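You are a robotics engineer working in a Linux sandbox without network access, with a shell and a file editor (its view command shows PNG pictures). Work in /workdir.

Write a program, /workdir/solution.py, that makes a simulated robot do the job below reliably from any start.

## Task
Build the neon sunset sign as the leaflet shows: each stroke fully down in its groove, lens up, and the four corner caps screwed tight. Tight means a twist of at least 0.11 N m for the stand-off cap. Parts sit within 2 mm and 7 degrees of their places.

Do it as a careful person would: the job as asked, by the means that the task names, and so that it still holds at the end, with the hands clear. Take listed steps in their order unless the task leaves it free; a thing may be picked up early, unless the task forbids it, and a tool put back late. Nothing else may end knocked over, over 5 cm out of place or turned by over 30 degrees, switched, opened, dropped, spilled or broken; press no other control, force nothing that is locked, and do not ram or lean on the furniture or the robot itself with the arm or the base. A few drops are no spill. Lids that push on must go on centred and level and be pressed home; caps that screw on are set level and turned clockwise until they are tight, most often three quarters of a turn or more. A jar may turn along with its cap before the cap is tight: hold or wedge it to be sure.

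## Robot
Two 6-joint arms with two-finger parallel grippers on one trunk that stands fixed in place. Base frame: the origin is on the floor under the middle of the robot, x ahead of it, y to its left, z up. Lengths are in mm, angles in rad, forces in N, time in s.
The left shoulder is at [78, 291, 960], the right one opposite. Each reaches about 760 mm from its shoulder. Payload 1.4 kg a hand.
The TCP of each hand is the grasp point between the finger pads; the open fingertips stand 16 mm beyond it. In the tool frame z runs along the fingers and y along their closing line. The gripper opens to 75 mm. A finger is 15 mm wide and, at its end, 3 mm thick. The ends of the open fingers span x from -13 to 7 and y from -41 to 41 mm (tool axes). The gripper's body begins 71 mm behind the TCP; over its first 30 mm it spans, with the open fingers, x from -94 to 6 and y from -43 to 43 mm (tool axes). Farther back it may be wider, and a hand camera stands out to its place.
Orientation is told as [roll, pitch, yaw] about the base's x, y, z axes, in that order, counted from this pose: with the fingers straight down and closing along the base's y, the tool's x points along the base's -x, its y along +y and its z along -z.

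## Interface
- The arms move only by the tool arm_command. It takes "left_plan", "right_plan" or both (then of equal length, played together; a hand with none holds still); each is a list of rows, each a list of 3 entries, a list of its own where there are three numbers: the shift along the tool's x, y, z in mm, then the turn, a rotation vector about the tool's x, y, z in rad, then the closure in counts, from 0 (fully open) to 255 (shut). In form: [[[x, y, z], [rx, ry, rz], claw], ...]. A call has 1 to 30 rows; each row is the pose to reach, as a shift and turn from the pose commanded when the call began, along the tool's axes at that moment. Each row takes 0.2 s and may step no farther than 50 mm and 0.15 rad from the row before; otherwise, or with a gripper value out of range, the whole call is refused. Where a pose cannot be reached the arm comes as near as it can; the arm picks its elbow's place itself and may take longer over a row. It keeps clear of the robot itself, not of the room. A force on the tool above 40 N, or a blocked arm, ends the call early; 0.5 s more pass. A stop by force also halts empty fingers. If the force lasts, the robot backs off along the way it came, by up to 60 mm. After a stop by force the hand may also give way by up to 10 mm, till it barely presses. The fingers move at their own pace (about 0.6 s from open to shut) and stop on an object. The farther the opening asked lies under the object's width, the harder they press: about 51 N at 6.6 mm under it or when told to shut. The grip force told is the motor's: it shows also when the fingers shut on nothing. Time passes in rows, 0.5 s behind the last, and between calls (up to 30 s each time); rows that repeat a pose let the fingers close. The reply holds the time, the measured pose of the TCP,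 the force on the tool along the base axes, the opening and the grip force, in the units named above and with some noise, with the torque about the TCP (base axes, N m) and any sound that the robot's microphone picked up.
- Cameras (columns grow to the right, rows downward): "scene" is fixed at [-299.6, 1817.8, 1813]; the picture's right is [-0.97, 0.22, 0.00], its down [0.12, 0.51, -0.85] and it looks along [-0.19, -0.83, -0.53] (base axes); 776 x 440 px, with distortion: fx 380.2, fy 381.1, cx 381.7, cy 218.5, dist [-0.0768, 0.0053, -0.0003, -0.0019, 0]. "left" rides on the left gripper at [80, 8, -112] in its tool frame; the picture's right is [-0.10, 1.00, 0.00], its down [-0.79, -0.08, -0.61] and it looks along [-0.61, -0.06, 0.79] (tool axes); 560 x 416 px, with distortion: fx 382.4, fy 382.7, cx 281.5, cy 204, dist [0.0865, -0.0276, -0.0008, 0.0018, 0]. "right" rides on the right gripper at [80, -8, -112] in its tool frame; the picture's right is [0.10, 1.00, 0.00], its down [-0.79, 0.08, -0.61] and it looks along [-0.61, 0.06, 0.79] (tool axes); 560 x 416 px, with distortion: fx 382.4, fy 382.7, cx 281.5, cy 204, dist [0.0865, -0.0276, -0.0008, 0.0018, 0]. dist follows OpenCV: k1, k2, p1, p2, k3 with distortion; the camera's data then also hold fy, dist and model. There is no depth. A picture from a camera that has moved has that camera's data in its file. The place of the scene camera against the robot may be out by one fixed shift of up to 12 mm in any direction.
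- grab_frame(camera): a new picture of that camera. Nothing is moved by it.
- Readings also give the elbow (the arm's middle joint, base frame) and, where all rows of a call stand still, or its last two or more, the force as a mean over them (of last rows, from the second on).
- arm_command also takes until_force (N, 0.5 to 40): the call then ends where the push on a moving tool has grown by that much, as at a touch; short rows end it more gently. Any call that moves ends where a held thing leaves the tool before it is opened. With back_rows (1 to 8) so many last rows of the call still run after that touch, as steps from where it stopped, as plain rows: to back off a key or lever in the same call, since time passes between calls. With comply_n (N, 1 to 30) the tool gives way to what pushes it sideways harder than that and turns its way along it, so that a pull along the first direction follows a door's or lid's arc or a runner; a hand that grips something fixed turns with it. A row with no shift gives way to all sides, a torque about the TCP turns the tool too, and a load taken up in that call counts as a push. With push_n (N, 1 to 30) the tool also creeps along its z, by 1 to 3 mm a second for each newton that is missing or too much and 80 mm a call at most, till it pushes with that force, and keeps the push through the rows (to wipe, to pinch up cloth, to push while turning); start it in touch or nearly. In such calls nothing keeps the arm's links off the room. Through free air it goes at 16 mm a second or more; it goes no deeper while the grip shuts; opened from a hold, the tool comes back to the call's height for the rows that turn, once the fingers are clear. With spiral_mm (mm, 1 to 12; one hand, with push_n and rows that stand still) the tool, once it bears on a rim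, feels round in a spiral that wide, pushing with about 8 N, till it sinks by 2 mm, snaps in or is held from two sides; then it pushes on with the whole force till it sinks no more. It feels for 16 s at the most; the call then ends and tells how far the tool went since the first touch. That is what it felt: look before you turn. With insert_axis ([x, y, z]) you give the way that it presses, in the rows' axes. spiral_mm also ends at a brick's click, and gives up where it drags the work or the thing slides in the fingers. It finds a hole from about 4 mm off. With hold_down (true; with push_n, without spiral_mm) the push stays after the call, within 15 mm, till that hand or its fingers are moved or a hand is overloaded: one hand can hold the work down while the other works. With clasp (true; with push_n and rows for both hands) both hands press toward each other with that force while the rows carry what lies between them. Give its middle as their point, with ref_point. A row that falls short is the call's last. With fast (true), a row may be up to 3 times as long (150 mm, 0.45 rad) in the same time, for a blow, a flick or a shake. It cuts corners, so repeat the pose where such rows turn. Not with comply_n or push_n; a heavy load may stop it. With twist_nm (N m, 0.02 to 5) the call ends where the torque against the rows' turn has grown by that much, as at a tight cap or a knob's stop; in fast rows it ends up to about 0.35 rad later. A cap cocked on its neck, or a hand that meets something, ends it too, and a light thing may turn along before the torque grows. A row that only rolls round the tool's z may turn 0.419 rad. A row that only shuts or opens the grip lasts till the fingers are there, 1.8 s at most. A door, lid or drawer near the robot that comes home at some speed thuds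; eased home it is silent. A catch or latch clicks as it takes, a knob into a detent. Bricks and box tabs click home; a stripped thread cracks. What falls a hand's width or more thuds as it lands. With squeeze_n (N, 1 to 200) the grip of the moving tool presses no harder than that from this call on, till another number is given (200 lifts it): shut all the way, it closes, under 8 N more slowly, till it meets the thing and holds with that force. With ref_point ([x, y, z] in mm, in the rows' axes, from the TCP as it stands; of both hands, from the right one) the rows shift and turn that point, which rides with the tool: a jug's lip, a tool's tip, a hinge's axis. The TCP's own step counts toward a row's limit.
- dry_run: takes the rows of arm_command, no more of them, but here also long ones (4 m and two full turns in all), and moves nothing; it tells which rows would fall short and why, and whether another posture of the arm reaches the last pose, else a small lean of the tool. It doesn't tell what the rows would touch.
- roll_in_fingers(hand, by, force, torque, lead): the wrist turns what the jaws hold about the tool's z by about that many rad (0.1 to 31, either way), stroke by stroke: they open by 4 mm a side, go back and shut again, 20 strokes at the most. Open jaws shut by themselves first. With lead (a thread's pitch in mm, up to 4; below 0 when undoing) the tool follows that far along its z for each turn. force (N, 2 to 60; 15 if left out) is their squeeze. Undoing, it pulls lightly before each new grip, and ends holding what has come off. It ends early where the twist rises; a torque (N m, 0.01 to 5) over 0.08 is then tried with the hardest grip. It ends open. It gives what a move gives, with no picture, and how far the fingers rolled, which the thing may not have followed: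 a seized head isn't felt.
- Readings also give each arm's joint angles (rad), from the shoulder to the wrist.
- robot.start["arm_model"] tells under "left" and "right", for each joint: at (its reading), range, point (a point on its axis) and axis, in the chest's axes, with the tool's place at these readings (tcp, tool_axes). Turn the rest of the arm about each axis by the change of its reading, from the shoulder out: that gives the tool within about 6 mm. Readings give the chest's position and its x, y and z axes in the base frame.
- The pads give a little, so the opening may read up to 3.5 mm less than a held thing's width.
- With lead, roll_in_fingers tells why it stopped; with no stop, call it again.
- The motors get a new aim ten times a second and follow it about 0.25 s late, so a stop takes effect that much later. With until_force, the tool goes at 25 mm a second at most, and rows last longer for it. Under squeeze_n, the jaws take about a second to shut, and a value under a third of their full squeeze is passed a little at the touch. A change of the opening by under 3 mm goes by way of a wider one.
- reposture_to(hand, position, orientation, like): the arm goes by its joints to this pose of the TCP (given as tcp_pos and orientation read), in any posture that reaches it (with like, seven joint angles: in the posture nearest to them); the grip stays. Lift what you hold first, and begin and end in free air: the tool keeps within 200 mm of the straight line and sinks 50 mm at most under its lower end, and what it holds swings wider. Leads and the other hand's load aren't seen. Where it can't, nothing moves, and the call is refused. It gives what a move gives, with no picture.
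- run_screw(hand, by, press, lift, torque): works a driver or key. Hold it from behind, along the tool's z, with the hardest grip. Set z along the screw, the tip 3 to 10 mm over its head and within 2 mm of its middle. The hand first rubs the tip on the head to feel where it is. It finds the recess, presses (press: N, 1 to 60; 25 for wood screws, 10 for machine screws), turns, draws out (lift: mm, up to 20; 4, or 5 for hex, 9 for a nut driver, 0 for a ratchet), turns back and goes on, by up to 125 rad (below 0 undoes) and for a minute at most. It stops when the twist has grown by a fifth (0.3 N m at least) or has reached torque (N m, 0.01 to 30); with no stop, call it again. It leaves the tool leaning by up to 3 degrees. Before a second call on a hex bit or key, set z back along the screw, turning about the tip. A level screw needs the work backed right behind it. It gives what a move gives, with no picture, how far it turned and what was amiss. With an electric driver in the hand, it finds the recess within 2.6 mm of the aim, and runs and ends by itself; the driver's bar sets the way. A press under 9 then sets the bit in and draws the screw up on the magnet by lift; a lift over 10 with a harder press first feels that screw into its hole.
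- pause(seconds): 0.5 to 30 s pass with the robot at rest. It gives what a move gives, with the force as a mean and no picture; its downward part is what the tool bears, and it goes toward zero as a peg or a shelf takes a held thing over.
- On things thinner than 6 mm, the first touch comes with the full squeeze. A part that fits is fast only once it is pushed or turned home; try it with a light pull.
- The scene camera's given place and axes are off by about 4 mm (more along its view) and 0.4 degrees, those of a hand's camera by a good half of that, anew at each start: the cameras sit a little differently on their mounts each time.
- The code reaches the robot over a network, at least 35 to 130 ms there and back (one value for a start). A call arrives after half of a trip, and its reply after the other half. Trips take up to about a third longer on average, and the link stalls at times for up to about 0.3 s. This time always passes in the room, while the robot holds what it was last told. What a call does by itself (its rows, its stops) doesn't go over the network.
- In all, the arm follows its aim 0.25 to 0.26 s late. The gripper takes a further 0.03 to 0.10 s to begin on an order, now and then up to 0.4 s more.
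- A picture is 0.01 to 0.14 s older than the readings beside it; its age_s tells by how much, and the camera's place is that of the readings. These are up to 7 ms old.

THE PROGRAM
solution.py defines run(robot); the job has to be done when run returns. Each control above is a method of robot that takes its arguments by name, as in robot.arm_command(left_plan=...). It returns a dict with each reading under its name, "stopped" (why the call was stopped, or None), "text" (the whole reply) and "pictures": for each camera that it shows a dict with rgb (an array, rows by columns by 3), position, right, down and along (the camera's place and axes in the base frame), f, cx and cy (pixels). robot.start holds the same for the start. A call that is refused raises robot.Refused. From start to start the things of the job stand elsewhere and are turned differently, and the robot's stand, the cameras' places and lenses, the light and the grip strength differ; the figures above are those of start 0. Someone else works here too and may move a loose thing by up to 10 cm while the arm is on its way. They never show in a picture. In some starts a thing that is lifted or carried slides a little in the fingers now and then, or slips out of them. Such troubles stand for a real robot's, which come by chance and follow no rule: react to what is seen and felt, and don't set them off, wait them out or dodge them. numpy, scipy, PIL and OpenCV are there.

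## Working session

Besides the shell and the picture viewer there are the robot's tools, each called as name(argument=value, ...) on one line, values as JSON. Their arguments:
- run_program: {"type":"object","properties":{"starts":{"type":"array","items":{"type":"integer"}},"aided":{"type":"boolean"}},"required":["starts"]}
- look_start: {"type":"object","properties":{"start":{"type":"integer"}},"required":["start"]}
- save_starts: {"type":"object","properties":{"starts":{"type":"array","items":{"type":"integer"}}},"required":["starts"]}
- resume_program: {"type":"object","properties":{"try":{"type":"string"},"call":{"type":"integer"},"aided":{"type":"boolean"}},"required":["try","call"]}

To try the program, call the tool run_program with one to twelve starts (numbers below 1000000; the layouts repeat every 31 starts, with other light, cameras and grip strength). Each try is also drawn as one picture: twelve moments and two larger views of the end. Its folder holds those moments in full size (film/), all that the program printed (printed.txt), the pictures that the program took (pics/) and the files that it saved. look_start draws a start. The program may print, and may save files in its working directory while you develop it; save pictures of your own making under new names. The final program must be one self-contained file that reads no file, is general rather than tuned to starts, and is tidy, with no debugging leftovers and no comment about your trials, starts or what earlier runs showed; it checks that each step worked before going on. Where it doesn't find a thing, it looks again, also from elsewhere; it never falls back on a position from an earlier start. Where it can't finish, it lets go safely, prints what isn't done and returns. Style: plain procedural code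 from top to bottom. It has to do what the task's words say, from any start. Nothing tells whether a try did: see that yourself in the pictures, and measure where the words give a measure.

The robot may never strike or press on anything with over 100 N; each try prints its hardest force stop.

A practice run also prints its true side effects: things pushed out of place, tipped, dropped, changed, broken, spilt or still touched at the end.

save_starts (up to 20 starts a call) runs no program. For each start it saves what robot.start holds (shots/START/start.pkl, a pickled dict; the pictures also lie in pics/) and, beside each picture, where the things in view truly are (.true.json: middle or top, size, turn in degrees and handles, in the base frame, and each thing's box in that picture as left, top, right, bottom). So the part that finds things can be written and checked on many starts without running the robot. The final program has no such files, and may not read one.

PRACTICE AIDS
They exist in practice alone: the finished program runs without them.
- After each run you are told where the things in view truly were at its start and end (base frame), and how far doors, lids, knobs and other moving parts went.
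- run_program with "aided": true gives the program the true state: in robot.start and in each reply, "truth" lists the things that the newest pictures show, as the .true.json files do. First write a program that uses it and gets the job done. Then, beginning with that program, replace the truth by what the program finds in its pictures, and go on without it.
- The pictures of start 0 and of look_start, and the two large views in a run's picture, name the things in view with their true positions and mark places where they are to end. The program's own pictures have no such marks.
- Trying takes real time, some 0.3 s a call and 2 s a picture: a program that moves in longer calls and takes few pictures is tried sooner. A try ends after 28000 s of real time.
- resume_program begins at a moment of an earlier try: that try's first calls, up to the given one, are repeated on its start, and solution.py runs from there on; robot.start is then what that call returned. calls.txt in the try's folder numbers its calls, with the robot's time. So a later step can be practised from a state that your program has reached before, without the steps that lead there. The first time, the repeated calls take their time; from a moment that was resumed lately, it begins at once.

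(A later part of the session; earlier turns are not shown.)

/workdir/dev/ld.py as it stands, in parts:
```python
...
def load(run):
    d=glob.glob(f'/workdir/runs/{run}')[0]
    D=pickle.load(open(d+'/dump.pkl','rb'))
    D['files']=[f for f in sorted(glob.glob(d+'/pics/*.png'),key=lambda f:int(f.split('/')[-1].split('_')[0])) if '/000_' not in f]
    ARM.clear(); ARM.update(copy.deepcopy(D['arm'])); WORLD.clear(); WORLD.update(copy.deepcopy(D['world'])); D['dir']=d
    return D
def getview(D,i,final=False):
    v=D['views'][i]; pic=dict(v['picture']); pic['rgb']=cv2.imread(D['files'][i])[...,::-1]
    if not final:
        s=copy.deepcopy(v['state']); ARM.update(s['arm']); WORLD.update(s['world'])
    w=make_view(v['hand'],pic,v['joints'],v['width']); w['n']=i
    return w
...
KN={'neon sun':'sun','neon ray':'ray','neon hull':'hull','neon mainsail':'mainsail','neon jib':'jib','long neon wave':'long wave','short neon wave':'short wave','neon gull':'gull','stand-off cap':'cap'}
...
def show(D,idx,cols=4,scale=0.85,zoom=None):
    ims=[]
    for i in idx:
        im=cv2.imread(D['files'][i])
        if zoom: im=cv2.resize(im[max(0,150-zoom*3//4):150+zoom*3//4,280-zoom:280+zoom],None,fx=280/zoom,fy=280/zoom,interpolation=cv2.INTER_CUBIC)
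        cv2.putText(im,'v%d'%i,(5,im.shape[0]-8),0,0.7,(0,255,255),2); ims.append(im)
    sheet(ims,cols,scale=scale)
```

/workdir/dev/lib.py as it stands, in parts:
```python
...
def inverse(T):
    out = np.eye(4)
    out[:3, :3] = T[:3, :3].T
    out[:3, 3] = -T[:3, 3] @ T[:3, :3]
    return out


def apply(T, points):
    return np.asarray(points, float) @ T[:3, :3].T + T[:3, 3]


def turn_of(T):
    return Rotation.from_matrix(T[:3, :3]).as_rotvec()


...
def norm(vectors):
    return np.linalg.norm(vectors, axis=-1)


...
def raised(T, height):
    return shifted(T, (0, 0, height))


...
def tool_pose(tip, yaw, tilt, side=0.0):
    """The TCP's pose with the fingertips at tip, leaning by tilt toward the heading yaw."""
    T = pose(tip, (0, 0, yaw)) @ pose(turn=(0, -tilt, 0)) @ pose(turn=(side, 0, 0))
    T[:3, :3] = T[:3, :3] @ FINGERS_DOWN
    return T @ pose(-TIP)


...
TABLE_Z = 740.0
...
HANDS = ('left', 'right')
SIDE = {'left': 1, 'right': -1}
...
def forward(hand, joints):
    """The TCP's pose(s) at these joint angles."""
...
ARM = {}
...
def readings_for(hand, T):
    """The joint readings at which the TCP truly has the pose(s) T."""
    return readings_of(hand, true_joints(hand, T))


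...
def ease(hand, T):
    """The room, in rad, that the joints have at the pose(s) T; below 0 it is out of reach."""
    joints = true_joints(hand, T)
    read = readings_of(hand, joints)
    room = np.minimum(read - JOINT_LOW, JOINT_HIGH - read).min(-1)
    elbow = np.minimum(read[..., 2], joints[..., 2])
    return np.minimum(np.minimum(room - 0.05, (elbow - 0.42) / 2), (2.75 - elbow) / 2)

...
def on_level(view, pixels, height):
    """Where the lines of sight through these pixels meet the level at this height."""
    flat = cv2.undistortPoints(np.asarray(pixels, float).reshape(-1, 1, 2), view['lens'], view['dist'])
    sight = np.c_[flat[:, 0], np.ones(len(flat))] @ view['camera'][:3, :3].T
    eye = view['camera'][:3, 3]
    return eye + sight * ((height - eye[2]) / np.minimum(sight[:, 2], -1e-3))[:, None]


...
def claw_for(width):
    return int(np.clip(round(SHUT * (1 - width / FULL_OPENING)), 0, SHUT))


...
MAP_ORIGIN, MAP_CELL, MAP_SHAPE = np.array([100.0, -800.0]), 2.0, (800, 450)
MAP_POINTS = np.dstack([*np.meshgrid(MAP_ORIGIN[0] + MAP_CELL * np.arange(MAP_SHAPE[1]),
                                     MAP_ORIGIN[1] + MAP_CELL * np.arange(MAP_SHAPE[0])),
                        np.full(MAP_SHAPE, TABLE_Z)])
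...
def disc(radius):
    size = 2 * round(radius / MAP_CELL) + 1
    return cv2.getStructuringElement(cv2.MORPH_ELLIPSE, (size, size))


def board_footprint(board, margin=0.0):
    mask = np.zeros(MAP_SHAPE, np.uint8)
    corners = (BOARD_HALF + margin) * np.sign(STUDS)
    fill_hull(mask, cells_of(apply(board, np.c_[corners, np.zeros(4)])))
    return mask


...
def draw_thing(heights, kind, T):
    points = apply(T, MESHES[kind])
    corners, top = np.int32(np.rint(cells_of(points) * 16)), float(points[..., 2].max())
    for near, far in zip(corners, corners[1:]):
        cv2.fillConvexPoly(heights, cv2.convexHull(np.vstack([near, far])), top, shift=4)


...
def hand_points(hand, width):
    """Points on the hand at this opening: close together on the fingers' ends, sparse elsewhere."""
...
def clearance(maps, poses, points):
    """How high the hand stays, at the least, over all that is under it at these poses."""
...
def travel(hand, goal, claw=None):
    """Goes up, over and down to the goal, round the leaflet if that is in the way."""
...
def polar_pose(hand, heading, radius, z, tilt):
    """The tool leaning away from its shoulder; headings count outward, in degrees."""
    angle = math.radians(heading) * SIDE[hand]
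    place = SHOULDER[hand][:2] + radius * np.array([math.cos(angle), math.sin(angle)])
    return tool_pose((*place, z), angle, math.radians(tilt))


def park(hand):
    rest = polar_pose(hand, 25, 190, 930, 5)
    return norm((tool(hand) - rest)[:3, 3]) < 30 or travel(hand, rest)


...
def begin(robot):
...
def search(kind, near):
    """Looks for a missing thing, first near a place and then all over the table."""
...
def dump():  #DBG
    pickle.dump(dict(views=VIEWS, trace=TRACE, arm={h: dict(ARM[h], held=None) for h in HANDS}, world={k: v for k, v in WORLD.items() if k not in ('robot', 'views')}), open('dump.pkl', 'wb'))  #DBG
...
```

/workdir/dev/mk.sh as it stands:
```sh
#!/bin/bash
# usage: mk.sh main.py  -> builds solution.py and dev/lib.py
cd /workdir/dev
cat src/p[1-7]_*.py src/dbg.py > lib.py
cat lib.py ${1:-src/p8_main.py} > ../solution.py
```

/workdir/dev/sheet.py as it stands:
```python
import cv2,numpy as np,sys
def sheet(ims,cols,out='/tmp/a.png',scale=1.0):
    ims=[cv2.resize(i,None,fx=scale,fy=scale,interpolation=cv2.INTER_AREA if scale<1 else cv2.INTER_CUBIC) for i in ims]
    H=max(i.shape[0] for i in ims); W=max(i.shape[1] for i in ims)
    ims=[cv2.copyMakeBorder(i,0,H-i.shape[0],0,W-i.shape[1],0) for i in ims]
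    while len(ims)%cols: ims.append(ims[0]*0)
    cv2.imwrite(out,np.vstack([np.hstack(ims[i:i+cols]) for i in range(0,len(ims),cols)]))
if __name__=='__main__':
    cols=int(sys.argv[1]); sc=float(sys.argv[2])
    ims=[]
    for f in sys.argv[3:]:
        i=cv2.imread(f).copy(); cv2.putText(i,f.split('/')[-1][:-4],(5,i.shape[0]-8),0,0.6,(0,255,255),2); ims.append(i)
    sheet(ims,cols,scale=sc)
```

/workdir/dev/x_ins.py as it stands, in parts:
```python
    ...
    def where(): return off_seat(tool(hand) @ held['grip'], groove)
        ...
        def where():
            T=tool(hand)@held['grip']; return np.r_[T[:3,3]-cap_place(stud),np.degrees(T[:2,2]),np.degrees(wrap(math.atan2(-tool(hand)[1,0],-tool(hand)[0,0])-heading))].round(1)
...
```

run_program(starts=[25,26,27,29,30], aided=true)

```text
start 25: the program ran to its end; ended at 94 s after 64 calls; force stops 0; side effects: none; picture: runs/022_start25/film.png
truly, at the start (base frame, mm): grooved backboard middle [430.0, 40.0, 760.0], turned -90.0 degrees; neon sun middle [558.0, 364.0, 748.0], turned -172.0 degrees; neon ray middle [433.0, 393.0, 748.0], turned -78.0 degrees; neon ray middle [593.0, 17.0, 748.0], turned 30.0 degrees; neon ray middle [527.0, -361.0, 748.0], turned -91.0 degrees; neon ray middle [469.0, -196.0, 748.0], turned 100.0 degrees; neon ray middle [622.0, -237.0, 748.0], turned 39.0 degrees; neon hull middle [477.0, -293.0, 748.0], turned 71.0 degrees; neon mainsail middle [734.0, 366.0, 748.0], turned -136.0 degrees; neon jib middle [390.0, -236.0, 748.0], turned -88.0 degrees; long neon wave middle [345.0, 437.0, 748.0], turned 110.0 degrees; long neon wave middle [271.0, -351.0, 748.0], turned 137.0 degrees; long neon wave middle [254.0, 473.0, 748.0], turned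 49.0 degrees; short neon wave middle [273.0, -18.0, 748.0], turned 92.0 degrees; short neon wave middle [458.0, 301.0, 748.0], turned 123.0 degrees; neon gull middle [351.0, -329.0, 748.0], turned -112.0 degrees
truly, at the end (base frame, mm): grooved backboard middle [430.0, 40.0, 760.0], turned -90.0 degrees; neon sun middle [558.0, 364.0, 748.0], turned -172.0 degrees; neon ray middle [593.0, 17.0, 748.0], turned 30.0 degrees; neon ray middle [527.0, -361.0, 748.0], turned -91.0 degrees; neon ray middle [469.0, -196.0, 748.0], turned 100.0 degrees; neon ray middle [622.0, -237.0, 748.0], turned 39.0 degrees; neon hull middle [477.0, -293.0, 748.0], turned 71.0 degrees; neon mainsail middle [734.0, 366.0, 748.0], turned -136.0 degrees; neon jib middle [390.0, -236.0, 748.0], turned -88.0 degrees; long neon wave middle [345.0, 437.0, 748.0], turned 110.0 degrees; long neon wave middle [271.0, -351.0, 748.0], turned 137.0 degrees; long neon wave middle [254.0, 473.0, 748.0], turned 49.0 degrees; short neon wave middle [273.0, -18.0, 748.0], turned 92.0 degrees; short neon wave middle [458.0, 301.0, 748.0], turned 123.0 degrees; neon gull middle [351.0, -329.0, 748.0], turned -112.0 degrees; neon gull middle [258.0, 62.0, 748.0], turned -138.0 degrees

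start 26: the program ran to its end; ended at 95 s after 64 calls; force stops 0; side effects: none; picture: runs/022_start26/film.png
truly, at the start (base frame, mm): grooved backboard middle [529.0, 55.0, 760.0], turned -89.0 degrees; neon sun middle [773.0, 262.0, 748.0], turned -26.0 degrees; neon ray middle [545.0, 366.0, 748.0], turned 148.0 degrees; neon ray middle [591.0, 272.0, 748.0], turned 6.0 degrees; neon ray middle [323.0, -293.0, 748.0], turned 40.0 degrees; neon ray middle [670.0, -288.0, 748.0], turned -165.0 degrees; neon ray middle [685.0, 130.0, 748.0], turned 127.0 degrees; neon hull middle [666.0, -193.0, 748.0], turned -97.0 degrees; neon mainsail middle [680.0, 455.0, 748.0], turned 11.0 degrees; neon jib middle [591.0, -262.0, 748.0], turned 70.0 degrees; long neon wave middle [408.0, 425.0, 748.0], turned -100.0 degrees; long neon wave middle [351.0, -216.0, 748.0], turned 93.0 degrees; long neon wave middle [584.0, 479.0, 748.0], turned 81.0 degrees; short neon wave middle [563.0, -202.0, 748.0], turned 167.0 degrees; short neon wave middle [318.0, 355.0, 748.0], turned 105.0 degrees; neon gull middle [437.0, -215.0, 748.0], turned -7.0 degrees
truly, at the end (base frame, mm): grooved backboard middle [529.0, 55.0, 760.0], turned -89.0 degrees; neon sun middle [773.0, 262.0, 748.0], turned -26.0 degrees; neon ray middle [545.0, 366.0, 748.0], turned 148.0 degrees; neon ray middle [591.0, 272.0, 748.0], turned 6.0 degrees; neon ray middle [323.0, -293.0, 748.0], turned 40.0 degrees; neon ray middle [670.0, -288.0, 748.0], turned -165.0 degrees; neon ray middle [685.0, 130.0, 748.0], turned 127.0 degrees; neon hull middle [666.0, -193.0, 748.0], turned -97.0 degrees; neon mainsail middle [680.0, 455.0, 748.0], turned 11.0 degrees; neon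 jib middle [591.0, -262.0, 748.0], turned 70.0 degrees; long neon wave middle [408.0, 425.0, 748.0], turned -100.0 degrees; long neon wave middle [351.0, -216.0, 748.0], turned 93.0 degrees; long neon wave middle [584.0, 479.0, 748.0], turned 81.0 degrees; short neon wave middle [563.0, -202.0, 748.0], turned 167.0 degrees; short neon wave middle [318.0, 355.0, 748.0], turned 105.0 degrees; neon gull middle [437.0, -215.0, 748.0], turned -7.0 degrees

start 27: the program ran to its end; ended at 96 s after 64 calls; force stops 0; side effects: none; picture: runs/022_start27/film.png
truly, at the start (base frame, mm): grooved backboard middle [527.0, -1.0, 760.0], turned -89.0 degrees; neon sun middle [717.0, 360.0, 748.0], turned 10.0 degrees; neon ray middle [297.0, 439.0, 748.0], turned 20.0 degrees; neon ray middle [335.0, -9.0, 748.0], turned -153.0 degrees; neon hull middle [634.0, -282.0, 748.0], turned 95.0 degrees; neon mainsail middle [551.0, 284.0, 748.0], turned 9.0 degrees; neon jib middle [641.0, -400.0, 748.0], turned 88.0 degrees; long neon wave middle [375.0, 341.0, 748.0], turned -6.0 degrees; long neon wave middle [410.0, -221.0, 748.0], turned -165.0 degrees; long neon wave middle [316.0, 227.0, 748.0], turned -136.0 degrees; short neon wave middle [527.0, -354.0, 748.0], turned -128.0 degrees; short neon wave middle [653.0, 219.0, 748.0], turned 54.0 degrees; neon gull middle [397.0, -321.0, 748.0], turned 83.0 degrees; neon gull middle [400.0, 279.0, 748.0], turned 150.0 degrees; stand-off cap middle [476.0, 317.0, 747.0], turned -60.0 degrees; stand-off cap middle [323.0, -262.0, 747.0], turned 154.0 degrees
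truly, at the end (base frame, mm): grooved backboard middle [527.0, -1.0, 760.0], turned -89.0 degrees; neon sun middle [717.0, 360.0, 748.0], turned 10.0 degrees; neon ray middle [297.0, 439.0, 748.0], turned 20.0 degrees; neon ray middle [585.0, -301.0, 748.0], turned 83.0 degrees; neon ray middle [548.0, -284.0, 748.0], turned -76.0 degrees; neon hull middle [634.0, -282.0, 748.0], turned 95.0 degrees; neon mainsail middle [551.0, 284.0, 748.0], turned 9.0 degrees; neon jib middle [641.0, -400.0, 748.0], turned 88.0 degrees; long neon wave middle [375.0, 341.0, 748.0], turned -6.0 degrees; long neon wave middle [410.0, -221.0, 748.0], turned -165.0 degrees; long neon wave middle [316.0, 227.0, 748.0], turned -136.0 degrees; short neon wave middle [527.0, -354.0, 748.0], turned -128.0 degrees; short neon wave middle [653.0, 219.0, 748.0], turned 54.0 degrees; neon gull middle [397.0, -321.0, 748.0], turned 83.0 degrees; neon gull middle [400.0, 279.0, 748.0], turned 150.0 degrees; stand-off cap middle [323.0, -262.0, 747.0], turned 154.0 degrees

start 29: the program ran to its end; ended at 94 s after 64 calls; force stops 0; side effects: none; picture: runs/022_start29/film.png
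truly, at the start (base frame, mm): grooved backboard middle [480.0, -110.0, 760.0], turned -90.0 degrees; neon sun middle [597.0, 289.0, 748.0], turned -87.0 degrees; neon ray middle [295.0, 240.0, 748.0], turned 37.0 degrees; neon ray middle [483.0, 241.0, 748.0], turned -101.0 degrees; neon ray middle [300.0, -90.0, 748.0], turned 31.0 degrees; neon ray middle [397.0, -356.0, 748.0], turned -66.0 degrees; neon hull middle [656.0, -465.0, 748.0], turned -171.0 degrees; neon mainsail middle [498.0, 341.0, 748.0], turned -26.0 degrees; neon jib middle [475.0, -388.0, 748.0], turned 33.0 degrees; long neon wave middle [283.0, 70.0, 748.0], turned 99.0 degrees; long neon wave middle [539.0, -374.0, 748.0], turned -97.0 degrees; long neon wave middle [461.0, 122.0, 748.0], turned -69.0 degrees; short neon wave middle [376.0, -467.0, 748.0], turned -171.0 degrees; short neon wave middle [347.0, 116.0, 748.0], turned 66.0 degrees; neon gull middle [499.0, -463.0, 748.0], turned 19.0 degrees; neon gull middle [324.0, 301.0, 748.0], turned -12.0 degrees
truly, at the end (base frame, mm): grooved backboard middle [480.0, -110.0, 760.0], turned -90.0 degrees; neon ray middle [300.0, -90.0, 748.0], turned 31.0 degrees; neon ray middle [397.0, -356.0, 748.0], turned -66.0 degrees; neon ray middle [633.0, -99.0, 748.0], turned -16.0 degrees; neon hull middle [656.0, -465.0, 748.0], turned -171.0 degrees; neon mainsail middle [498.0, 341.0, 748.0], turned -26.0 degrees; neon jib middle [475.0, -388.0, 748.0], turned 33.0 degrees; long neon wave middle [283.0, 70.0, 748.0], turned 99.0 degrees; long neon wave middle [539.0, -374.0, 748.0], turned -97.0 degrees; short neon wave middle [376.0, -467.0, 748.0], turned -171.0 degrees; neon gull middle [499.0, -463.0, 748.0], turned 19.0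 degrees; stand-off cap middle [316.0, -156.0, 747.0], turned -165.0 degrees; stand-off cap middle [305.0, -210.0, 747.0], turned 7.0 degrees; stand-off cap middle [320.0, -261.0, 747.0], turned -94.0 degrees; folded teal t-shirt middle [472.0, 547.0, 771.0], turned -89.0 degrees; folded teal t-shirt middle [464.0, 539.0, 750.0], turned -91.0 degrees

start 30: the program ran to its end; ended at 96 s after 64 calls; force stops 0; side effects: none; picture: runs/022_start30/film.png
truly, at the start (base frame, mm): grooved backboard middle [461.0, 39.0, 760.0], turned -92.0 degrees; neon sun middle [748.0, 378.0, 748.0], turned -92.0 degrees; neon ray middle [623.0, 217.0, 748.0], turned 30.0 degrees; neon ray middle [292.0, 146.0, 748.0], turned 87.0 degrees; neon ray middle [483.0, -164.0, 748.0], turned 155.0 degrees; neon ray middle [337.0, -189.0, 748.0], turned 173.0 degrees; neon hull middle [633.0, -7.0, 748.0], turned -94.0 degrees; neon mainsail middle [565.0, 345.0, 748.0], turned 166.0 degrees; neon jib middle [698.0, -248.0, 748.0], turned -66.0 degrees; long neon wave middle [462.0, 407.0, 748.0], turned 10.0 degrees; long neon wave middle [451.0, -340.0, 748.0], turned 45.0 degrees; long neon wave middle [423.0, 504.0, 748.0], turned 141.0 degrees; short neon wave middle [341.0, 432.0, 748.0], turned -130.0 degrees; neon gull middle [582.0, -284.0, 748.0], turned 107.0 degrees; neon gull middle [499.0, 321.0, 748.0], turned 99.0 degrees; stand-off cap middle [320.0, 306.0, 747.0], turned 157.0 degrees
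truly, at the end (base frame, mm): grooved backboard middle [461.0, 39.0, 760.0], turned -92.0 degrees; neon sun middle [748.0, 378.0, 748.0], turned -92.0 degrees; neon ray middle [483.0, -164.0, 748.0], turned 155.0 degrees; neon ray middle [337.0, -189.0, 748.0], turned 173.0 degrees; neon ray middle [648.0, 88.0, 748.0], turned -28.0 degrees; neon hull middle [633.0, -7.0, 748.0], turned -94.0 degrees; neon mainsail middle [565.0, 345.0, 748.0], turned 166.0 degrees; neon jib middle [698.0, -248.0, 748.0], turned -66.0 degrees; long neon wave middle [462.0, 407.0, 748.0], turned 10.0 degrees; long neon wave middle [451.0, -340.0, 748.0], turned 45.0 degrees; long neon wave middle [423.0, 504.0, 748.0], turned 141.0 degrees; short neon wave middle [612.0, -222.0, 748.0], turned 177.0 degrees; short neon wave middle [341.0, 432.0, 748.0], turned -130.0 degrees; neon gull middle [582.0, -284.0, 748.0], turned 107.0 degrees; neon gull middle [499.0, 321.0, 748.0], turned 99.0 degrees; stand-off cap middle [317.0, -239.0, 747.0], turned 44.0 degrees
```

```bash
cd /workdir/dev; cat > t.py <<'E'
import glob,pickle,collections,numpy as np
out={}
for d in sorted(glob.glob('/workdir/runs/01[6-9]_*')+glob.glob('/workdir/runs/02*_*')):
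    s=int(d.split('start')[1])
    try: D=pickle.load(open(d+'/dump.pkl','rb'))
    except Exception as e: print(d,e); continue
    W=D['world']; st=next((v['state'] for v in D['views'] if v['state']['world']['things']),None)
    w=st['world'] if st else W
    c=collections.Counter(t['kind'] for t in w['things'])
    out[s%31]=dict(board=w['board'],things=[(t['kind'],t['pose']) for t in w['things']],fixtures=W['fixtures'],table=W['table'],unseen=W['unseen'],errors={h:D['arm'][h]['errors'] for h in ('left','right')},run=d[-13:])
for s in sorted(out):
    o=out[s]; c=collections.Counter(k for k,_ in o['things'])
    far=sorted(((round(min(np.hypot(T[0,3]-60,abs(T[1,3])-300),9e9)),k) for k,T in o['things']),reverse=True)[:3]
    print(s,o['run'],len(o['things']),'' if sorted(c.values())==[1,1,1,1,2,2,3,4,5] else dict(c),far)
pickle.dump(out,open('layouts.pkl','wb'))
E
python t.py
```

```text
0 ns/017_start0 21 {'ray': 5, 'hull': 1, 'sun': 1, 'short wave': 2, 'jib': 2, 'cap': 4, 'long wave': 3, 'gull': 2, 'mainsail': 1} [(648, 'mainsail'), (596, 'long wave'), (569, 'short wave')]
1 ns/021_start1 20  [(701, 'mainsail'), (602, 'sun'), (560, 'ray')]
2 ns/017_start2 22 {'ray': 5, 'short wave': 2, 'sun': 1, 'hull': 1, 'jib': 1, 'cap': 4, 'gull': 3, 'long wave': 3, 'mainsail': 2} [(615, 'mainsail'), (601, 'ray'), (534, 'long wave')]
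3 ns/021_start3 20  [(633, 'gull'), (631, 'hull'), (623, 'short wave')]
4 ns/017_start4 20  [(605, 'mainsail'), (590, 'jib'), (567, 'ray')]
5 ns/019_start5 20  [(623, 'sun'), (620, 'ray'), (617, 'hull')]
6 ns/016_start6 20  [(682, 'hull'), (666, 'ray'), (564, 'mainsail')]
7 ns/016_start7 20  [(685, 'hull'), (645, 'gull'), (641, 'mainsail')]
8 ns/020_start8 20  [(714, 'hull'), (648, 'ray'), (628, 'long wave')]
9 ns/021_start9 20  [(576, 'long wave'), (568, 'long wave'), (509, 'ray')]
10 s/021_start10 20  [(611, 'long wave'), (563, 'ray'), (544, 'hull')]
11 s/019_start11 20  [(625, 'ray'), (563, 'long wave'), (561, 'mainsail')]
12 s/018_start12 21 {'ray': 5, 'jib': 1, 'short wave': 2, 'sun': 1, 'hull': 2, 'gull': 2, 'cap': 4, 'long wave': 3, 'mainsail': 1} [(733, 'ray'), (725, 'mainsail'), (634, 'ray')]
13 s/021_start13 20  [(685, 'hull'), (607, 'cap'), (579, 'ray')]
14 s/021_start14 13 {'ray': 3, 'sun': 1, 'hull': 1, 'gull': 1, 'short wave': 2, 'cap': 2, 'long wave': 2, 'mainsail': 1} [(605, 'mainsail'), (591, 'cap'), (490, 'long wave')]
15 s/019_start15 20  [(663, 'mainsail'), (660, 'ray'), (564, 'ray')]
16 s/021_start16 20  [(680, 'ray'), (654, 'ray'), (644, 'mainsail')]
17 s/020_start17 21 {'jib': 1, 'ray': 5, 'mainsail': 1, 'short wave': 2, 'cap': 4, 'gull': 3, 'sun': 1, 'long wave': 3, 'hull': 1} [(722, 'ray'), (706, 'short wave'), (697, 'sun')]
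18 s/021_start18 19 {'ray': 5, 'sun': 1, 'hull': 1, 'cap': 4, 'short wave': 2, 'jib': 1, 'long wave': 2, 'gull': 2, 'mainsail': 1} [(542, 'gull'), (504, 'mainsail'), (467, 'hull')]
19 s/020_start19 20  [(732, 'ray'), (611, 'hull'), (590, 'mainsail')]
20 s/021_start20 20  [(691, 'long wave'), (679, 'mainsail'), (657, 'ray')]
21 s/021_start21 21 {'ray': 5, 'sun': 1, 'short wave': 2, 'cap': 4, 'hull': 1, 'mainsail': 1, 'gull': 3, 'jib': 1, 'long wave': 3} [(690, 'long wave'), (665, 'jib'), (665, 'gull')]
22 s/021_start22 20  [(624, 'hull'), (572, 'ray'), (544, 'long wave')]
23 s/020_start23 20  [(686, 'long wave'), (587, 'ray'), (575, 'long wave')]
24 s/021_start24 20  [(685, 'hull'), (633, 'cap'), (612, 'ray')]
25 s/022_start25 20  [(676, 'mainsail'), (604, 'ray'), (573, 'ray')]
26 s/022_start26 19 {'ray': 5, 'hull': 1, 'short wave': 2, 'jib': 1, 'cap': 4, 'long wave': 3, 'gull': 2, 'mainsail': 1} [(673, 'ray'), (661, 'mainsail'), (614, 'hull')]
27 s/022_start27 20  [(651, 'sun'), (611, 'jib'), (598, 'hull')]
28 s/018_start28 20  [(711, 'ray'), (671, 'ray'), (662, 'sun')]
29 s/022_start29 20  [(607, 'hull'), (596, 'ray'), (537, 'sun')]
30 s/022_start30 20  [(669, 'sun'), (633, 'hull'), (630, 'jib')]
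```

```bash
cd /workdir/dev; cat ../runs/021_start14/log.txt | cut -c1-700 | tail -22; cat > t.py <<'E'
from ld import *
D=load('021_start14'); print([ (i,v['hand']) for i,v in enumerate(D['views'])][14:17])
show(D,list(range(15,30)),cols=5,scale=0.55)
E
python t.py
```

```text
[12 c8 v2] board left (579, np.float64(0.93)) [351.75, 95.79]
[15 c10 v3] board left (735, np.float64(0.97)) [347.78, 93.88]
[17 c12 v4] board left (198, np.float64(0.97)) [346.7, 94.39]
[29 c20 v8] board left (565, np.float64(0.9)) [348.54, 95.29]
[32 c22 v9] board left (481, np.float64(0.88)) [350.2, 94.42]
[34 c24 v10] board left (432, np.float64(0.85)) [349.08, 92.79]
[38 c26 v11] board left (695, np.float64(0.94)) [350.84, 91.41]
[40 c28 v12] board left (867, np.float64(0.88)) [350.82, 91.1]
[44 c30 v13] board left (362, np.float64(0.92)) [350.63, 90.37]
[48 c32 v14] board left (571, np.float64(0.9)) [350.49, 89.98]
[58 c39 v17] board right (149, np.float64(0.96)) [357.19, 98.17]
[61 c41 v18] board right (858, np.float64(0.95)) [357.37, 98.59]
[63 c43 v19] board right (375, np.float64(0.95)) [357.39, 99.17]
[75 c51 v23] board right (688, np.float64(0.95)) [357.14, 98.97]
[78 c53 v24] board right (532, np.float64(0.89)) [357.23, 99.34]
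[81 c55 v25] board right (309, np.float64(0.82)) [357.19, 98.23]
[84 c57 v26] board right (601, np.float64(0.97)) [357.2, 98.14]
[87 c59 v27] board right (920, np.float64(0.93)) [357.11, 98.08]
[90 c61 v28] board right (498, np.float64(0.94)) [357.18, 98.2]
[95 c63 v29] board right (584, np.float64(0.94)) [357.16, 98.12]
[99 c64 v29] things [('cap', [372.0, -191.0], 0.84, 6), ('cap', [583.0, -24.0], 0.57, 1), ('gull', [502.0, -145.0], 0.87, 7), ('hull', [467.0, -288.0], 0.87, 8), ('long wave', [282.0, -274.0], 0.55, 2), ('long wave', [526.0, 147.0], 0.65, 10), ('mainsail', [658.0, 389.0], 0.64, 2), ('ray', [304.0, -127.0], 0.93, 4), ('ray', [353.0, 385.0], 0.91, 3), ('ray', [414.0, -148.0], 0.94, 7), ('short wave', [198.0, -56.0], 0.74, 4), ('short wave', [411.0, 380.0], 0.85, 3), ('sun', [383.0, 558.0], 0.88, 3)]
[99 c64 v29] errors [-0.67, 0.19, -0.02, 0.98, -0.12, -0.13, 0.12, -0.4, -2.22, -1.04, -0.42, 1.03, -0.19, -0.33, -0.13, -0.68, -0.21, 0.57, 0.83] [0.76, 0.36, 0.28, 0.05, 0.23, -0.24, -0.15, 0.4, -0.73, -0.01, -0.32, -0.77, 0.53, -0.0, 0.09, -0.15, -1.05, 0.46, -0.95]
[(14, 'left'), (15, 'right'), (16, 'right')]
```

View /tmp/a.png

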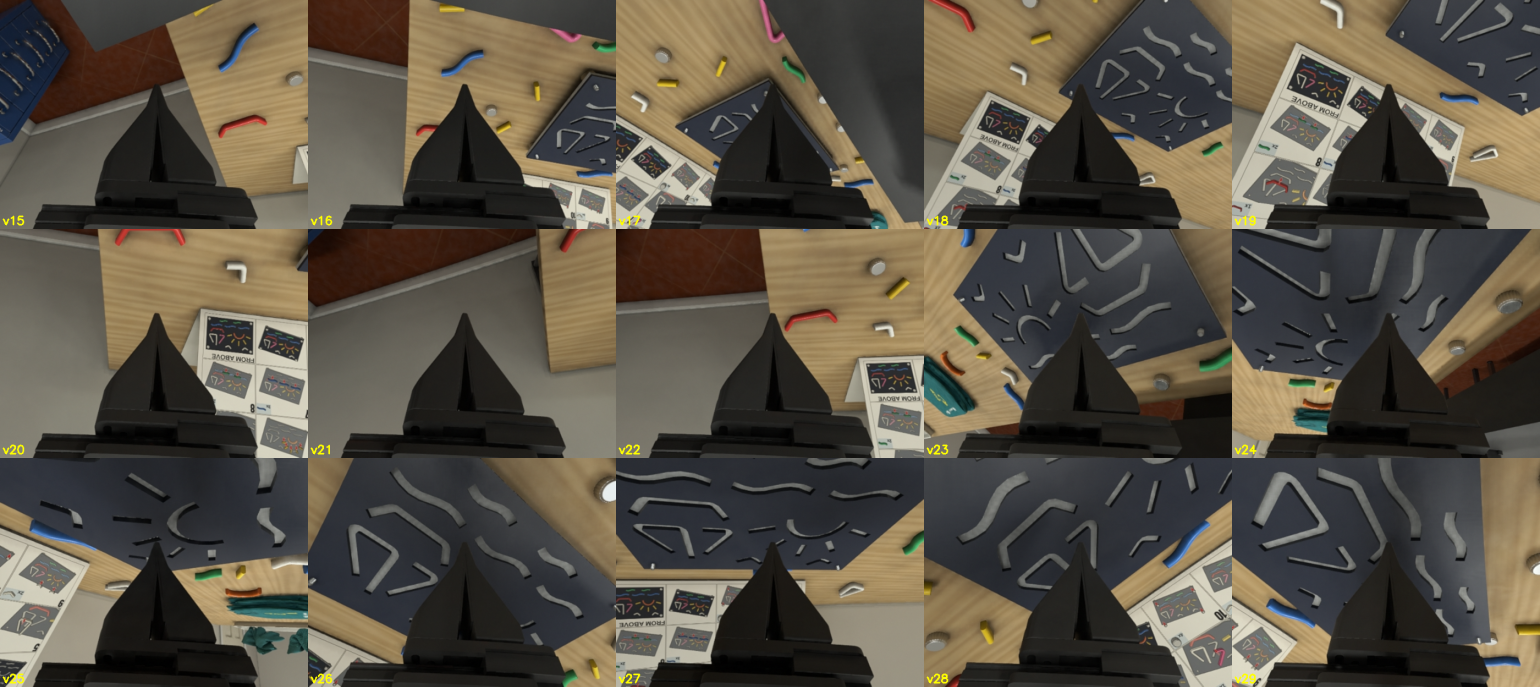

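```bash
cd /workdir/dev; cat > t.py <<'E'
from ld import *
import sys
def mapim(D):
    W=D['world']; im=np.zeros(MAP_SHAPE+(3,),np.uint8); im[W['table']>0]=(90,130,160); im[W['unseen']>0]=(0,0,200); f=W['fixtures']>TABLE_Z; im[f]=np.clip((W['fixtures'][f]-700)*1.0,0,255)[:,None]*[1,0.6,0.2]
    im[board_footprint(W['board'])>0]=(60,30,30)
    st=next((v['state']['world'] for v in D['views'] if v['state']['world']['things']),W)
    for t in st['things']:
        h=np.zeros(MAP_SHAPE,np.float32); draw_thing(h,t['kind'],t['pose']); im[h>0]=(0,255,0)
    return np.ascontiguousarray(im[80:750].transpose(1,0,2))
if __name__=='__main__':
    D=load('021_start14')
    ims=[cv2.imread(D['files'][i]) for i in (0,1,2,7,16)]+[cv2.resize(mapim(D),(560,416))]
    sheet(ims,3,scale=0.9)
E
cp t.py mp.py; python t.py
```

```text
(no output)
```

View /tmp/a.png

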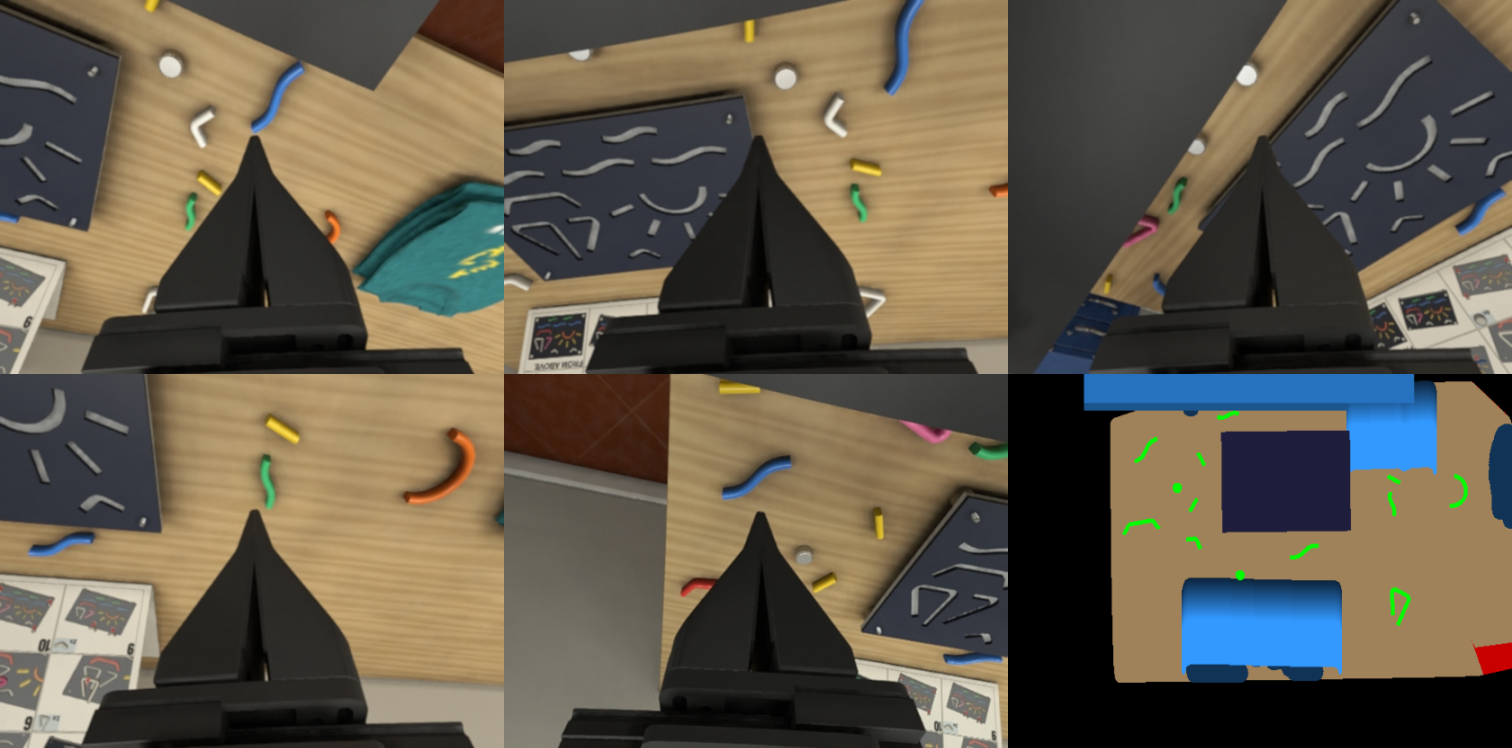

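```bash
cd /workdir/dev; cat > t.py <<'E'
from ld import *
full={}
for d in sorted(glob.glob('/workdir/runs/01[6-9]_*')+glob.glob('/workdir/runs/02*_*')):
    s=int(d.split('start')[1])%31; D=pickle.load(open(d+'/dump.pkl','rb')); th={}
    for v in D['views'][:30]:
        for t in v['truth'] or []:
            if not any(u['name']==t['name'] and norm(np.subtract(u['centre'],t['centre']))<5 for u in th.values()): th[len(th)]=t
    if len(th)>=len(full.get(s,[])): full[s]=list(th.values())
pickle.dump(full,open('truths.pkl','wb'))
for s in sorted(full):
    P=[t for t in full[s] if t['name'] in KN]
    print(s,len(P),[(KN[t['name']],round(t['centre'][0]),round(t['centre'][1]),round(t['yaw'])) for t in sorted(P,key=lambda t:t['centre'][0]) if t['centre'][0]<262])
# plate edge
D=load('021_start14')
for i,px in ((1,[(0,67),(420,0)]),(0,[(186,0),(415,100),(487,0)]),(2,[(12,350),(318,0)])):
    v=getview(D,i,True)
    for z in (840,860,880,900): print(i,z,on_level(v,px,z)[:,:2].round().tolist(),v['camera'][:3,3].round())
E
python t.py
```

```text
0 20 []
1 20 []
2 20 [('ray', 232, 35, 64), ('short wave', 246, 405, 94)]
3 20 []
4 15 [('long wave', 238, -359, -13), ('ray', 258, -431, 168)]
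5 20 [('cap', 227, -182, -158), ('cap', 230, -24, 147), ('cap', 233, -71, 171)]
6 20 []
7 19 []
8 19 []
9 20 [('ray', 227, -257, -109), ('short wave', 233, 281, 66), ('ray', 249, -368, -152)]
10 19 []
11 20 []
12 20 []
13 20 [('cap', 217, -262, 133), ('ray', 235, -431, 46)]
14 20 [('cap', 190, 28, 161), ('cap', 191, 129, -98), ('ray', 192, 281, -10), ('jib', 197, -154, -166), ('ray', 202, -310, 104), ('short wave', 207, -59, 97), ('long wave', 242, 408, -12), ('cap', 248, 305, -102)]
15 20 []
16 20 []
17 20 []
18 18 [('gull', 227, 9, -97), ('cap', 239, -227, 169), ('short wave', 246, 292, 131)]
19 19 []
20 20 []
21 20 []
22 20 [('cap', 229, 144, 133), ('short wave', 233, 386, 136), ('ray', 239, -78, -53)]
23 20 [('ray', 246, 102, 53), ('cap', 249, 20, -78), ('cap', 256, -297, -12)]
24 19 []
25 20 [('cap', 221, -125, -139), ('long wave', 254, 473, 49), ('gull', 258, 62, -138)]
26 18 []
27 20 []
28 19 []
29 20 []
30 20 []
1 840 [[152.0, 131.0], [154.0, 364.0]] [  89.  304. 1060.]
1 860 [[147.0, 147.0], [148.0, 359.0]] [  89.  304. 1060.]
1 880 [[141.0, 163.0], [142.0, 353.0]] [  89.  304. 1060.]
1 900 [[135.0, 178.0], [136.0, 348.0]] [  89.  304. 1060.]
0 840 [[151.0, 301.0], [148.0, 442.0], [90.0, 441.0]] [  82.  324. 1061.]
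0 860 [[145.0, 303.0], [142.0, 431.0], [89.0, 431.0]] [  82.  324. 1061.]
0 880 [[139.0, 305.0], [136.0, 421.0], [88.0, 420.0]] [  82.  324. 1061.]
0 900 [[132.0, 307.0], [130.0, 410.0], [88.0, 409.0]] [  82.  324. 1061.]
2 840 [[104.0, -271.0], [156.0, 220.0]] [ 107.  258. 1057.]
2 860 [[105.0, -223.0], [151.0, 223.0]] [ 107.  258. 1057.]
2 880 [[105.0, -174.0], [147.0, 227.0]] [ 107.  258. 1057.]
2 900 [[105.0, -125.0], [142.0, 230.0]] [ 107.  258. 1057.]
```

```bash
cd /workdir/dev; cat > d_main.py <<'E'

def run(robot):
    begin(robot)
    hand = 'right'
    park('left')
    travel(hand, polar_pose(hand, -20, 260, 850, 0), claw_for(20))
    out = []
    for y in (-59, -154, -310):
        for yaw in range(0, 360, 20):
            for tilt in (-32, -16, 0, 15, 29, 41):
                xs = np.arange(290, 140, -6.0)
                poses = [tool_pose((x, y, 748), math.radians(yaw), math.radians(tilt)) for x in xs]
                ok = ease(hand, np.array(poses)) > -0.03
                if not ok[14]:
                    continue
                keep = [i for i in range(len(xs)) if ok[min(i, 14):max(i, 14) + 1].all()]
                T = forward(hand, readings_for(hand, np.array(poses)))[keep]
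                T = [raised(T[0], 70)] + list(T)
                steps = [inverse(ARM[hand]['aim']) @ t for t in T]
                try:
                    r = robot.dry_run(right_plan=[[s[:3, 3].tolist(), turn_of(s).tolist(), claw_for(20)] for s in steps])
                    out.append((y, yaw, tilt, xs[keep], T, r['text']))
                except robot.Refused as e:
                    out.append((y, yaw, tilt, xs[keep], T, 'REFUSED ' + str(e)))
    pickle.dump(out, open('dry.pkl', 'wb'))
    print(len(out))
E
./mk.sh d_main.py
```

```text
(no output)
```

run_program(starts=[14], aided=true)

```text
start 14: the program ran to its end; ended at 24 s after 159 calls; force stops 0; side effects: none; picture: runs/023_start14/film.png
truly, at the start (base frame, mm): grooved backboard middle [369.0, 93.0, 760.0], turned -90.0 degrees; neon sun middle [404.0, 554.0, 748.0], turned -11.0 degrees; neon ray middle [372.0, 381.0, 748.0], turned -117.0 degrees; neon ray middle [421.0, -155.0, 748.0], turned 146.0 degrees; neon ray middle [311.0, -131.0, 748.0], turned 29.0 degrees; neon hull middle [471.0, -296.0, 748.0], turned -82.0 degrees; neon mainsail middle [671.0, 378.0, 748.0], turned -118.0 degrees; long neon wave middle [242.0, 408.0, 748.0], turned -12.0 degrees; long neon wave middle [538.0, 138.0, 748.0], turned -71.0 degrees; short neon wave middle [430.0, 375.0, 748.0], turned -172.0 degrees; neon gull middle [299.0, 349.0, 748.0], turned 4.0 degrees; stand-off cap middle [380.0, -197.0, 747.0], turned 172.0 degrees; leaflet middle [697.0, 22.0, 873.0], turned -92.0 degrees
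truly, at the end (base frame, mm): grooved backboard middle [369.0, 93.0, 760.0], turned -90.0 degrees; neon sun middle [404.0, 554.0, 748.0], turned -11.0 degrees; neon ray middle [372.0, 381.0, 748.0], turned -117.0 degrees; neon ray middle [421.0, -155.0, 748.0], turned 146.0 degrees; neon ray middle [311.0, -131.0, 748.0], turned 29.0 degrees; neon hull middle [471.0, -296.0, 748.0], turned -82.0 degrees; neon mainsail middle [671.0, 378.0, 748.0], turned -118.0 degrees; neon jib middle [197.0, -154.0, 748.0], turned -166.0 degrees; long neon wave middle [242.0, 408.0, 748.0], turned -12.0 degrees; long neon wave middle [285.0, -279.0, 748.0], turned -49.0 degrees; long neon wave middle [538.0, 138.0, 748.0], turned -71.0 degrees; short neon wave middle [207.0, -59.0, 748.0], turned 97.0 degrees; short neon wave middle [430.0, 375.0, 748.0], turned -172.0 degrees; neon gull middle [507.0, -151.0, 748.0], turned -121.0 degrees; neon gull middle [299.0, 349.0, 748.0], turned 4.0 degrees; stand-off cap middle [380.0, -197.0, 747.0], turned 172.0 degrees
157
```

```bash
cd /workdir/dev; cat > t.py <<'E'
import pickle,re
out=pickle.load(open('../runs/023_start14/dry.pkl','rb'))
print(out[0][:3],out[0][5][:900]); print(out[40][:3],out[40][5][:900])
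E
python t.py
```

```text
(-59, 0, -32) every row is in reach
(-59, 140, -16) right hand would fall short: row 5, 6, 7, 8, 9, 10, 11, 12, 13, 14, 15, 16, 17, 18, 19, 20, 21, 22, 23, 24, 25, 26 (row 5: the arm would meet the robot's body; short by 6.0 mm and 0.0 rad; no clear posture reaches the last pose from here)
```

```bash
cd /workdir/dev; cat > t.py <<'E'
import pickle,re,numpy as np
out=pickle.load(open('../runs/023_start14/dry.pkl','rb'))
tab={}
for y,yaw,tilt,xs,T,text in out:
    m=re.search(r'\(row (\d+): ([^;]*); short by ([\d.]+) mm',text)
    if not m: r='<%d'%xs[-1]
    else:
        k=int(m.group(1)); r=('%d'%(xs[k-2]+float(m.group(3))) if k>2 else 'x%d'%k)+('' if 'body' in m.group(2) else '?')
    tab.setdefault((y,tilt),{})[yaw]=r
for k in sorted(tab): print(k,' '.join('%d:%s'%kv for kv in tab[k].items()))
print({re.search(r'\(row (\d+): ([^;]*)',o[5]).group(2) for o in out if '(row' in o[5]})
E
python t.py
```

```text
(-310, -32) 0:<146 20:159 40:170 60:184 80:199 100:231 240:259 260:225 280:203 300:183 320:170 340:159
(-310, -16) 0:164 20:173 40:182 60:194 80:202 260:224 280:207 300:193 320:181 340:172
(-310, 0) 0:209 20:198 40:195 60:<200 280:210 300:205 320:196 340:206
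(-310, 41) 280:222
(-154, -32) 0:<146 20:157 40:169 60:182 80:197 100:229 120:263 140:289 160:x1 280:205 300:184 320:170 340:158
(-154, -16) 0:162 20:171 40:180 60:191 80:200 100:228 120:260 140:279 160:287 280:<206 300:193 320:180 340:171
(-154, 0) 0:175 20:186 40:195 60:200 80:203 100:224 120:249 140:262 160:268 280:210 300:205 320:195 340:185
(-154, 15) 0:x2 20:x2 40:269 60:233 80:208 100:220 120:235 140:245 300:251 320:281 340:x2
(-154, 29) 100:210 120:221 140:226 320:x2 340:x2
(-154, 41) 120:210 320:x1 340:x1
(-59, -32) 0:<146 20:x1? 40:x1? 60:x1? 80:196 100:228 120:263 140:288 160:x1 180:x1 280:<206 300:182 320:169 340:157
(-59, -16) 0:161 20:169 40:179 60:191 80:199 100:228 120:259 140:278 160:287 180:x1 300:192 320:180 340:170
(-59, 0) 0:174 20:185 40:194 60:200 80:203 100:223 120:248 140:261 160:267 180:x2 300:204 320:195 340:185
(-59, 15) 0:x2 20:x2 40:269 60:232 80:207 100:219 120:234 140:244 160:245 320:281 340:x2
(-59, 29) 0:x2 20:x2 40:286 60:244 80:211 100:209 120:219 140:225 160:224 320:x2 340:x2
(-59, 41) 0:x1 20:x1 100:205 120:209 140:207 340:x1
{"the arm would meet the robot's body", 'joint 4 at its end (1 is at the shoulder)'}
```

```bash
cd /workdir/dev; cat > t.py <<'E'
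from ld import *
import sys
out=pickle.load(open('../runs/023_start14/dry.pkl','rb'))
X=MAP_POINTS[...,0]
for a,b in ((188,170),(172,160)):
    P=np.float32(np.where((X<a)&(np.abs(MAP_POINTS[...,1])<440),np.where(X<b,890,845),TABLE_Z)); maps=(P,cv2.dilate(P,disc(8)))
    tab={}
    for y,yaw,tilt,xs,T,text in out:
        m=re.search(r'\(row (\d+): ([^;]*); short by ([\d.]+) mm',text)
        if y!=-154 or not m or int(m.group(1))<3: continue
        lim=xs[int(m.group(1))-2]+float(m.group(3))
        x=np.arange(400,120,-2.); ok=clearance(maps,np.array([tool_pose((u,y,748),math.radians(yaw),math.radians(tilt)) for u in x]),hand_points('right',20))>1
        tab.setdefault(tilt,[]).append('%d:%d%+d'%(yaw,lim,x[np.argmin(ok)-1]-lim))
    for k in tab: print(k,' '.join(tab[k]))
    print()
# reading frame against the calibrated one
L=pickle.load(open('layouts.pkl','rb'))
r=[]
for s,o in L.items():
    for h in HANDS:
        ARM[h]={'errors':o['errors'][h]}
        T=tool_pose((210,200*SIDE[h],748),1.2,0); R=forward(h,readings_for(h,T)); r.append(apply(R,[0,0,-85])[0]-apply(T,[0,0,-85])[0])
print(np.percentile(r,[0,10,50,90,100]))
E
python t.py; grep -l "robot's body" ../runs/0[12]*/log.txt | tail -5; grep -h -B3 "robot's body" ../runs/019*/log.txt ../runs/020*/log.txt | cut -c1-200 | head -20
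```

```text
-16 0:162+78 20:171+67 40:180+48 60:191+41 80:200+42 100:228+38 120:260+42 140:279+43 160:287+43 300:193+39 320:180+58 340:171+73
0 0:175+103 20:186+88 40:195+63 60:200+44 80:203+43 100:224+38 120:249+37 140:262+38 160:268+34 280:210+36 300:205+41 320:195+73 340:185+95
-32 20:157+41 40:169+31 60:182+38 80:197+41 100:229+41 120:263+49 140:289+51 280:205+33 300:184+36 320:170+30 340:158+40
15 40:269+29 60:233+31 80:208+44 100:220+30 120:235+23 140:245+21 300:251+27 320:281+27
29 100:210+36 120:221+21 140:226+14
41 120:210+20

-16 0:162+68 20:171+57 40:180+38 60:191+25 80:200+26 100:228+22 120:260+26 140:279+27 160:287+27 300:193+25 320:180+48 340:171+63
0 0:175+93 20:186+78 40:195+53 60:200+28 80:203+27 100:224+22 120:249+21 140:262+22 160:268+18 280:210+20 300:205+31 320:195+63 340:185+85
-32 20:157+25 40:169+15 60:182+22 80:197+25 100:229+25 120:263+33 140:289+41 280:205+17 300:184+20 320:170+14 340:158+24
15 40:269+13 60:233+15 80:208+28 100:220+14 120:235+11 140:245+7 300:251+11 320:281+11
29 100:210+20 120:221+11 140:226+4
41 120:210+8

[-11.91257784  -7.52678377  -2.0777701    7.59954803  11.88337168]
../runs/011_start3/log.txt
../runs/018_start23/log.txt
../runs/019_start5/log.txt
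[416 c263 v92]   grip ([-0.3, -0.0, -0.0], 0.0, 1.5) ([-1.4, 0.0, -0.1], 0.64, 0.64)
[417 c264 v92] DOWN ray [-1.41, -1.19, 2.1]
[422 c267 v92] SEARCH ray [244.0, 304.0, 740.0]
[424 c268 v92] TEXT left hand out of reach, approached as far as the arm can: row 10 (row 10: the arm would meet the robot's body; short by 3.0 mm and 0.052 rad)
--
[424 c269 v93]   take_in ray [('fallen ray', [248.0, 308.0, 740.0], 0.93), ('ray', [339.0, 139.0, 740.0], 0.92)]
[424 c269 v93] TOPPLED ('neon ray', [237.0, 315.0, 744.0], 142.0, 90, [740.0, 748.0]) 1
[430 c273 v94]   fallen [0.54, 0.42] ('neon ray', [237.0, 315.0, 744.0], 142.0, 90, [740.0, 748.0])
[433 c274 v94] TEXT left hand out of reach, approached as far as the arm can: row 10 (row 10: the arm would meet the robot's body; short by 3.0 mm and 0.14 rad)
[433 c274 v94] STOPPED None
[433 c275 v95]   fallen [0.36, 0.37] ('neon ray', [237.0, 315.0, 744.0], 142.0, 90, [740.0, 748.0])
[436 c278 v95] TEXT left hand out of reach, approached as far as the arm can: row 3 (row 3: the arm would meet the robot's body; short by 5.0 mm and 0.035 rad)
--
[436 c279 v96]   fallen [0.32, 0.34] ('neon ray', [237.0, 315.0, 744.0], 142.0, 90, [740.0, 748.0])
[436 c279 v96] PLAN fallen ray ('left', 2.3, [248.0, 309.0, 741.0], 'tilt', 32, 'skew', 0, '')
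[437 c280 v96] REFUSED anchor
[439 c281 v96] TEXT left hand out of reach, approached as far as the arm can: row 2 (row 2: the arm would meet the robot's body; short by 4.0 mm and 0.122 rad)
[439 c281 v96] STOPPED None
[439 c282 v97]   refit fallen ray [0.4, 0.29, 0.03] -0.34 50 1.0 0.43
[439 c282 v97]   settle [33.98, 3.92, -111.77] [-9.48, 35.38, 57.36]
```

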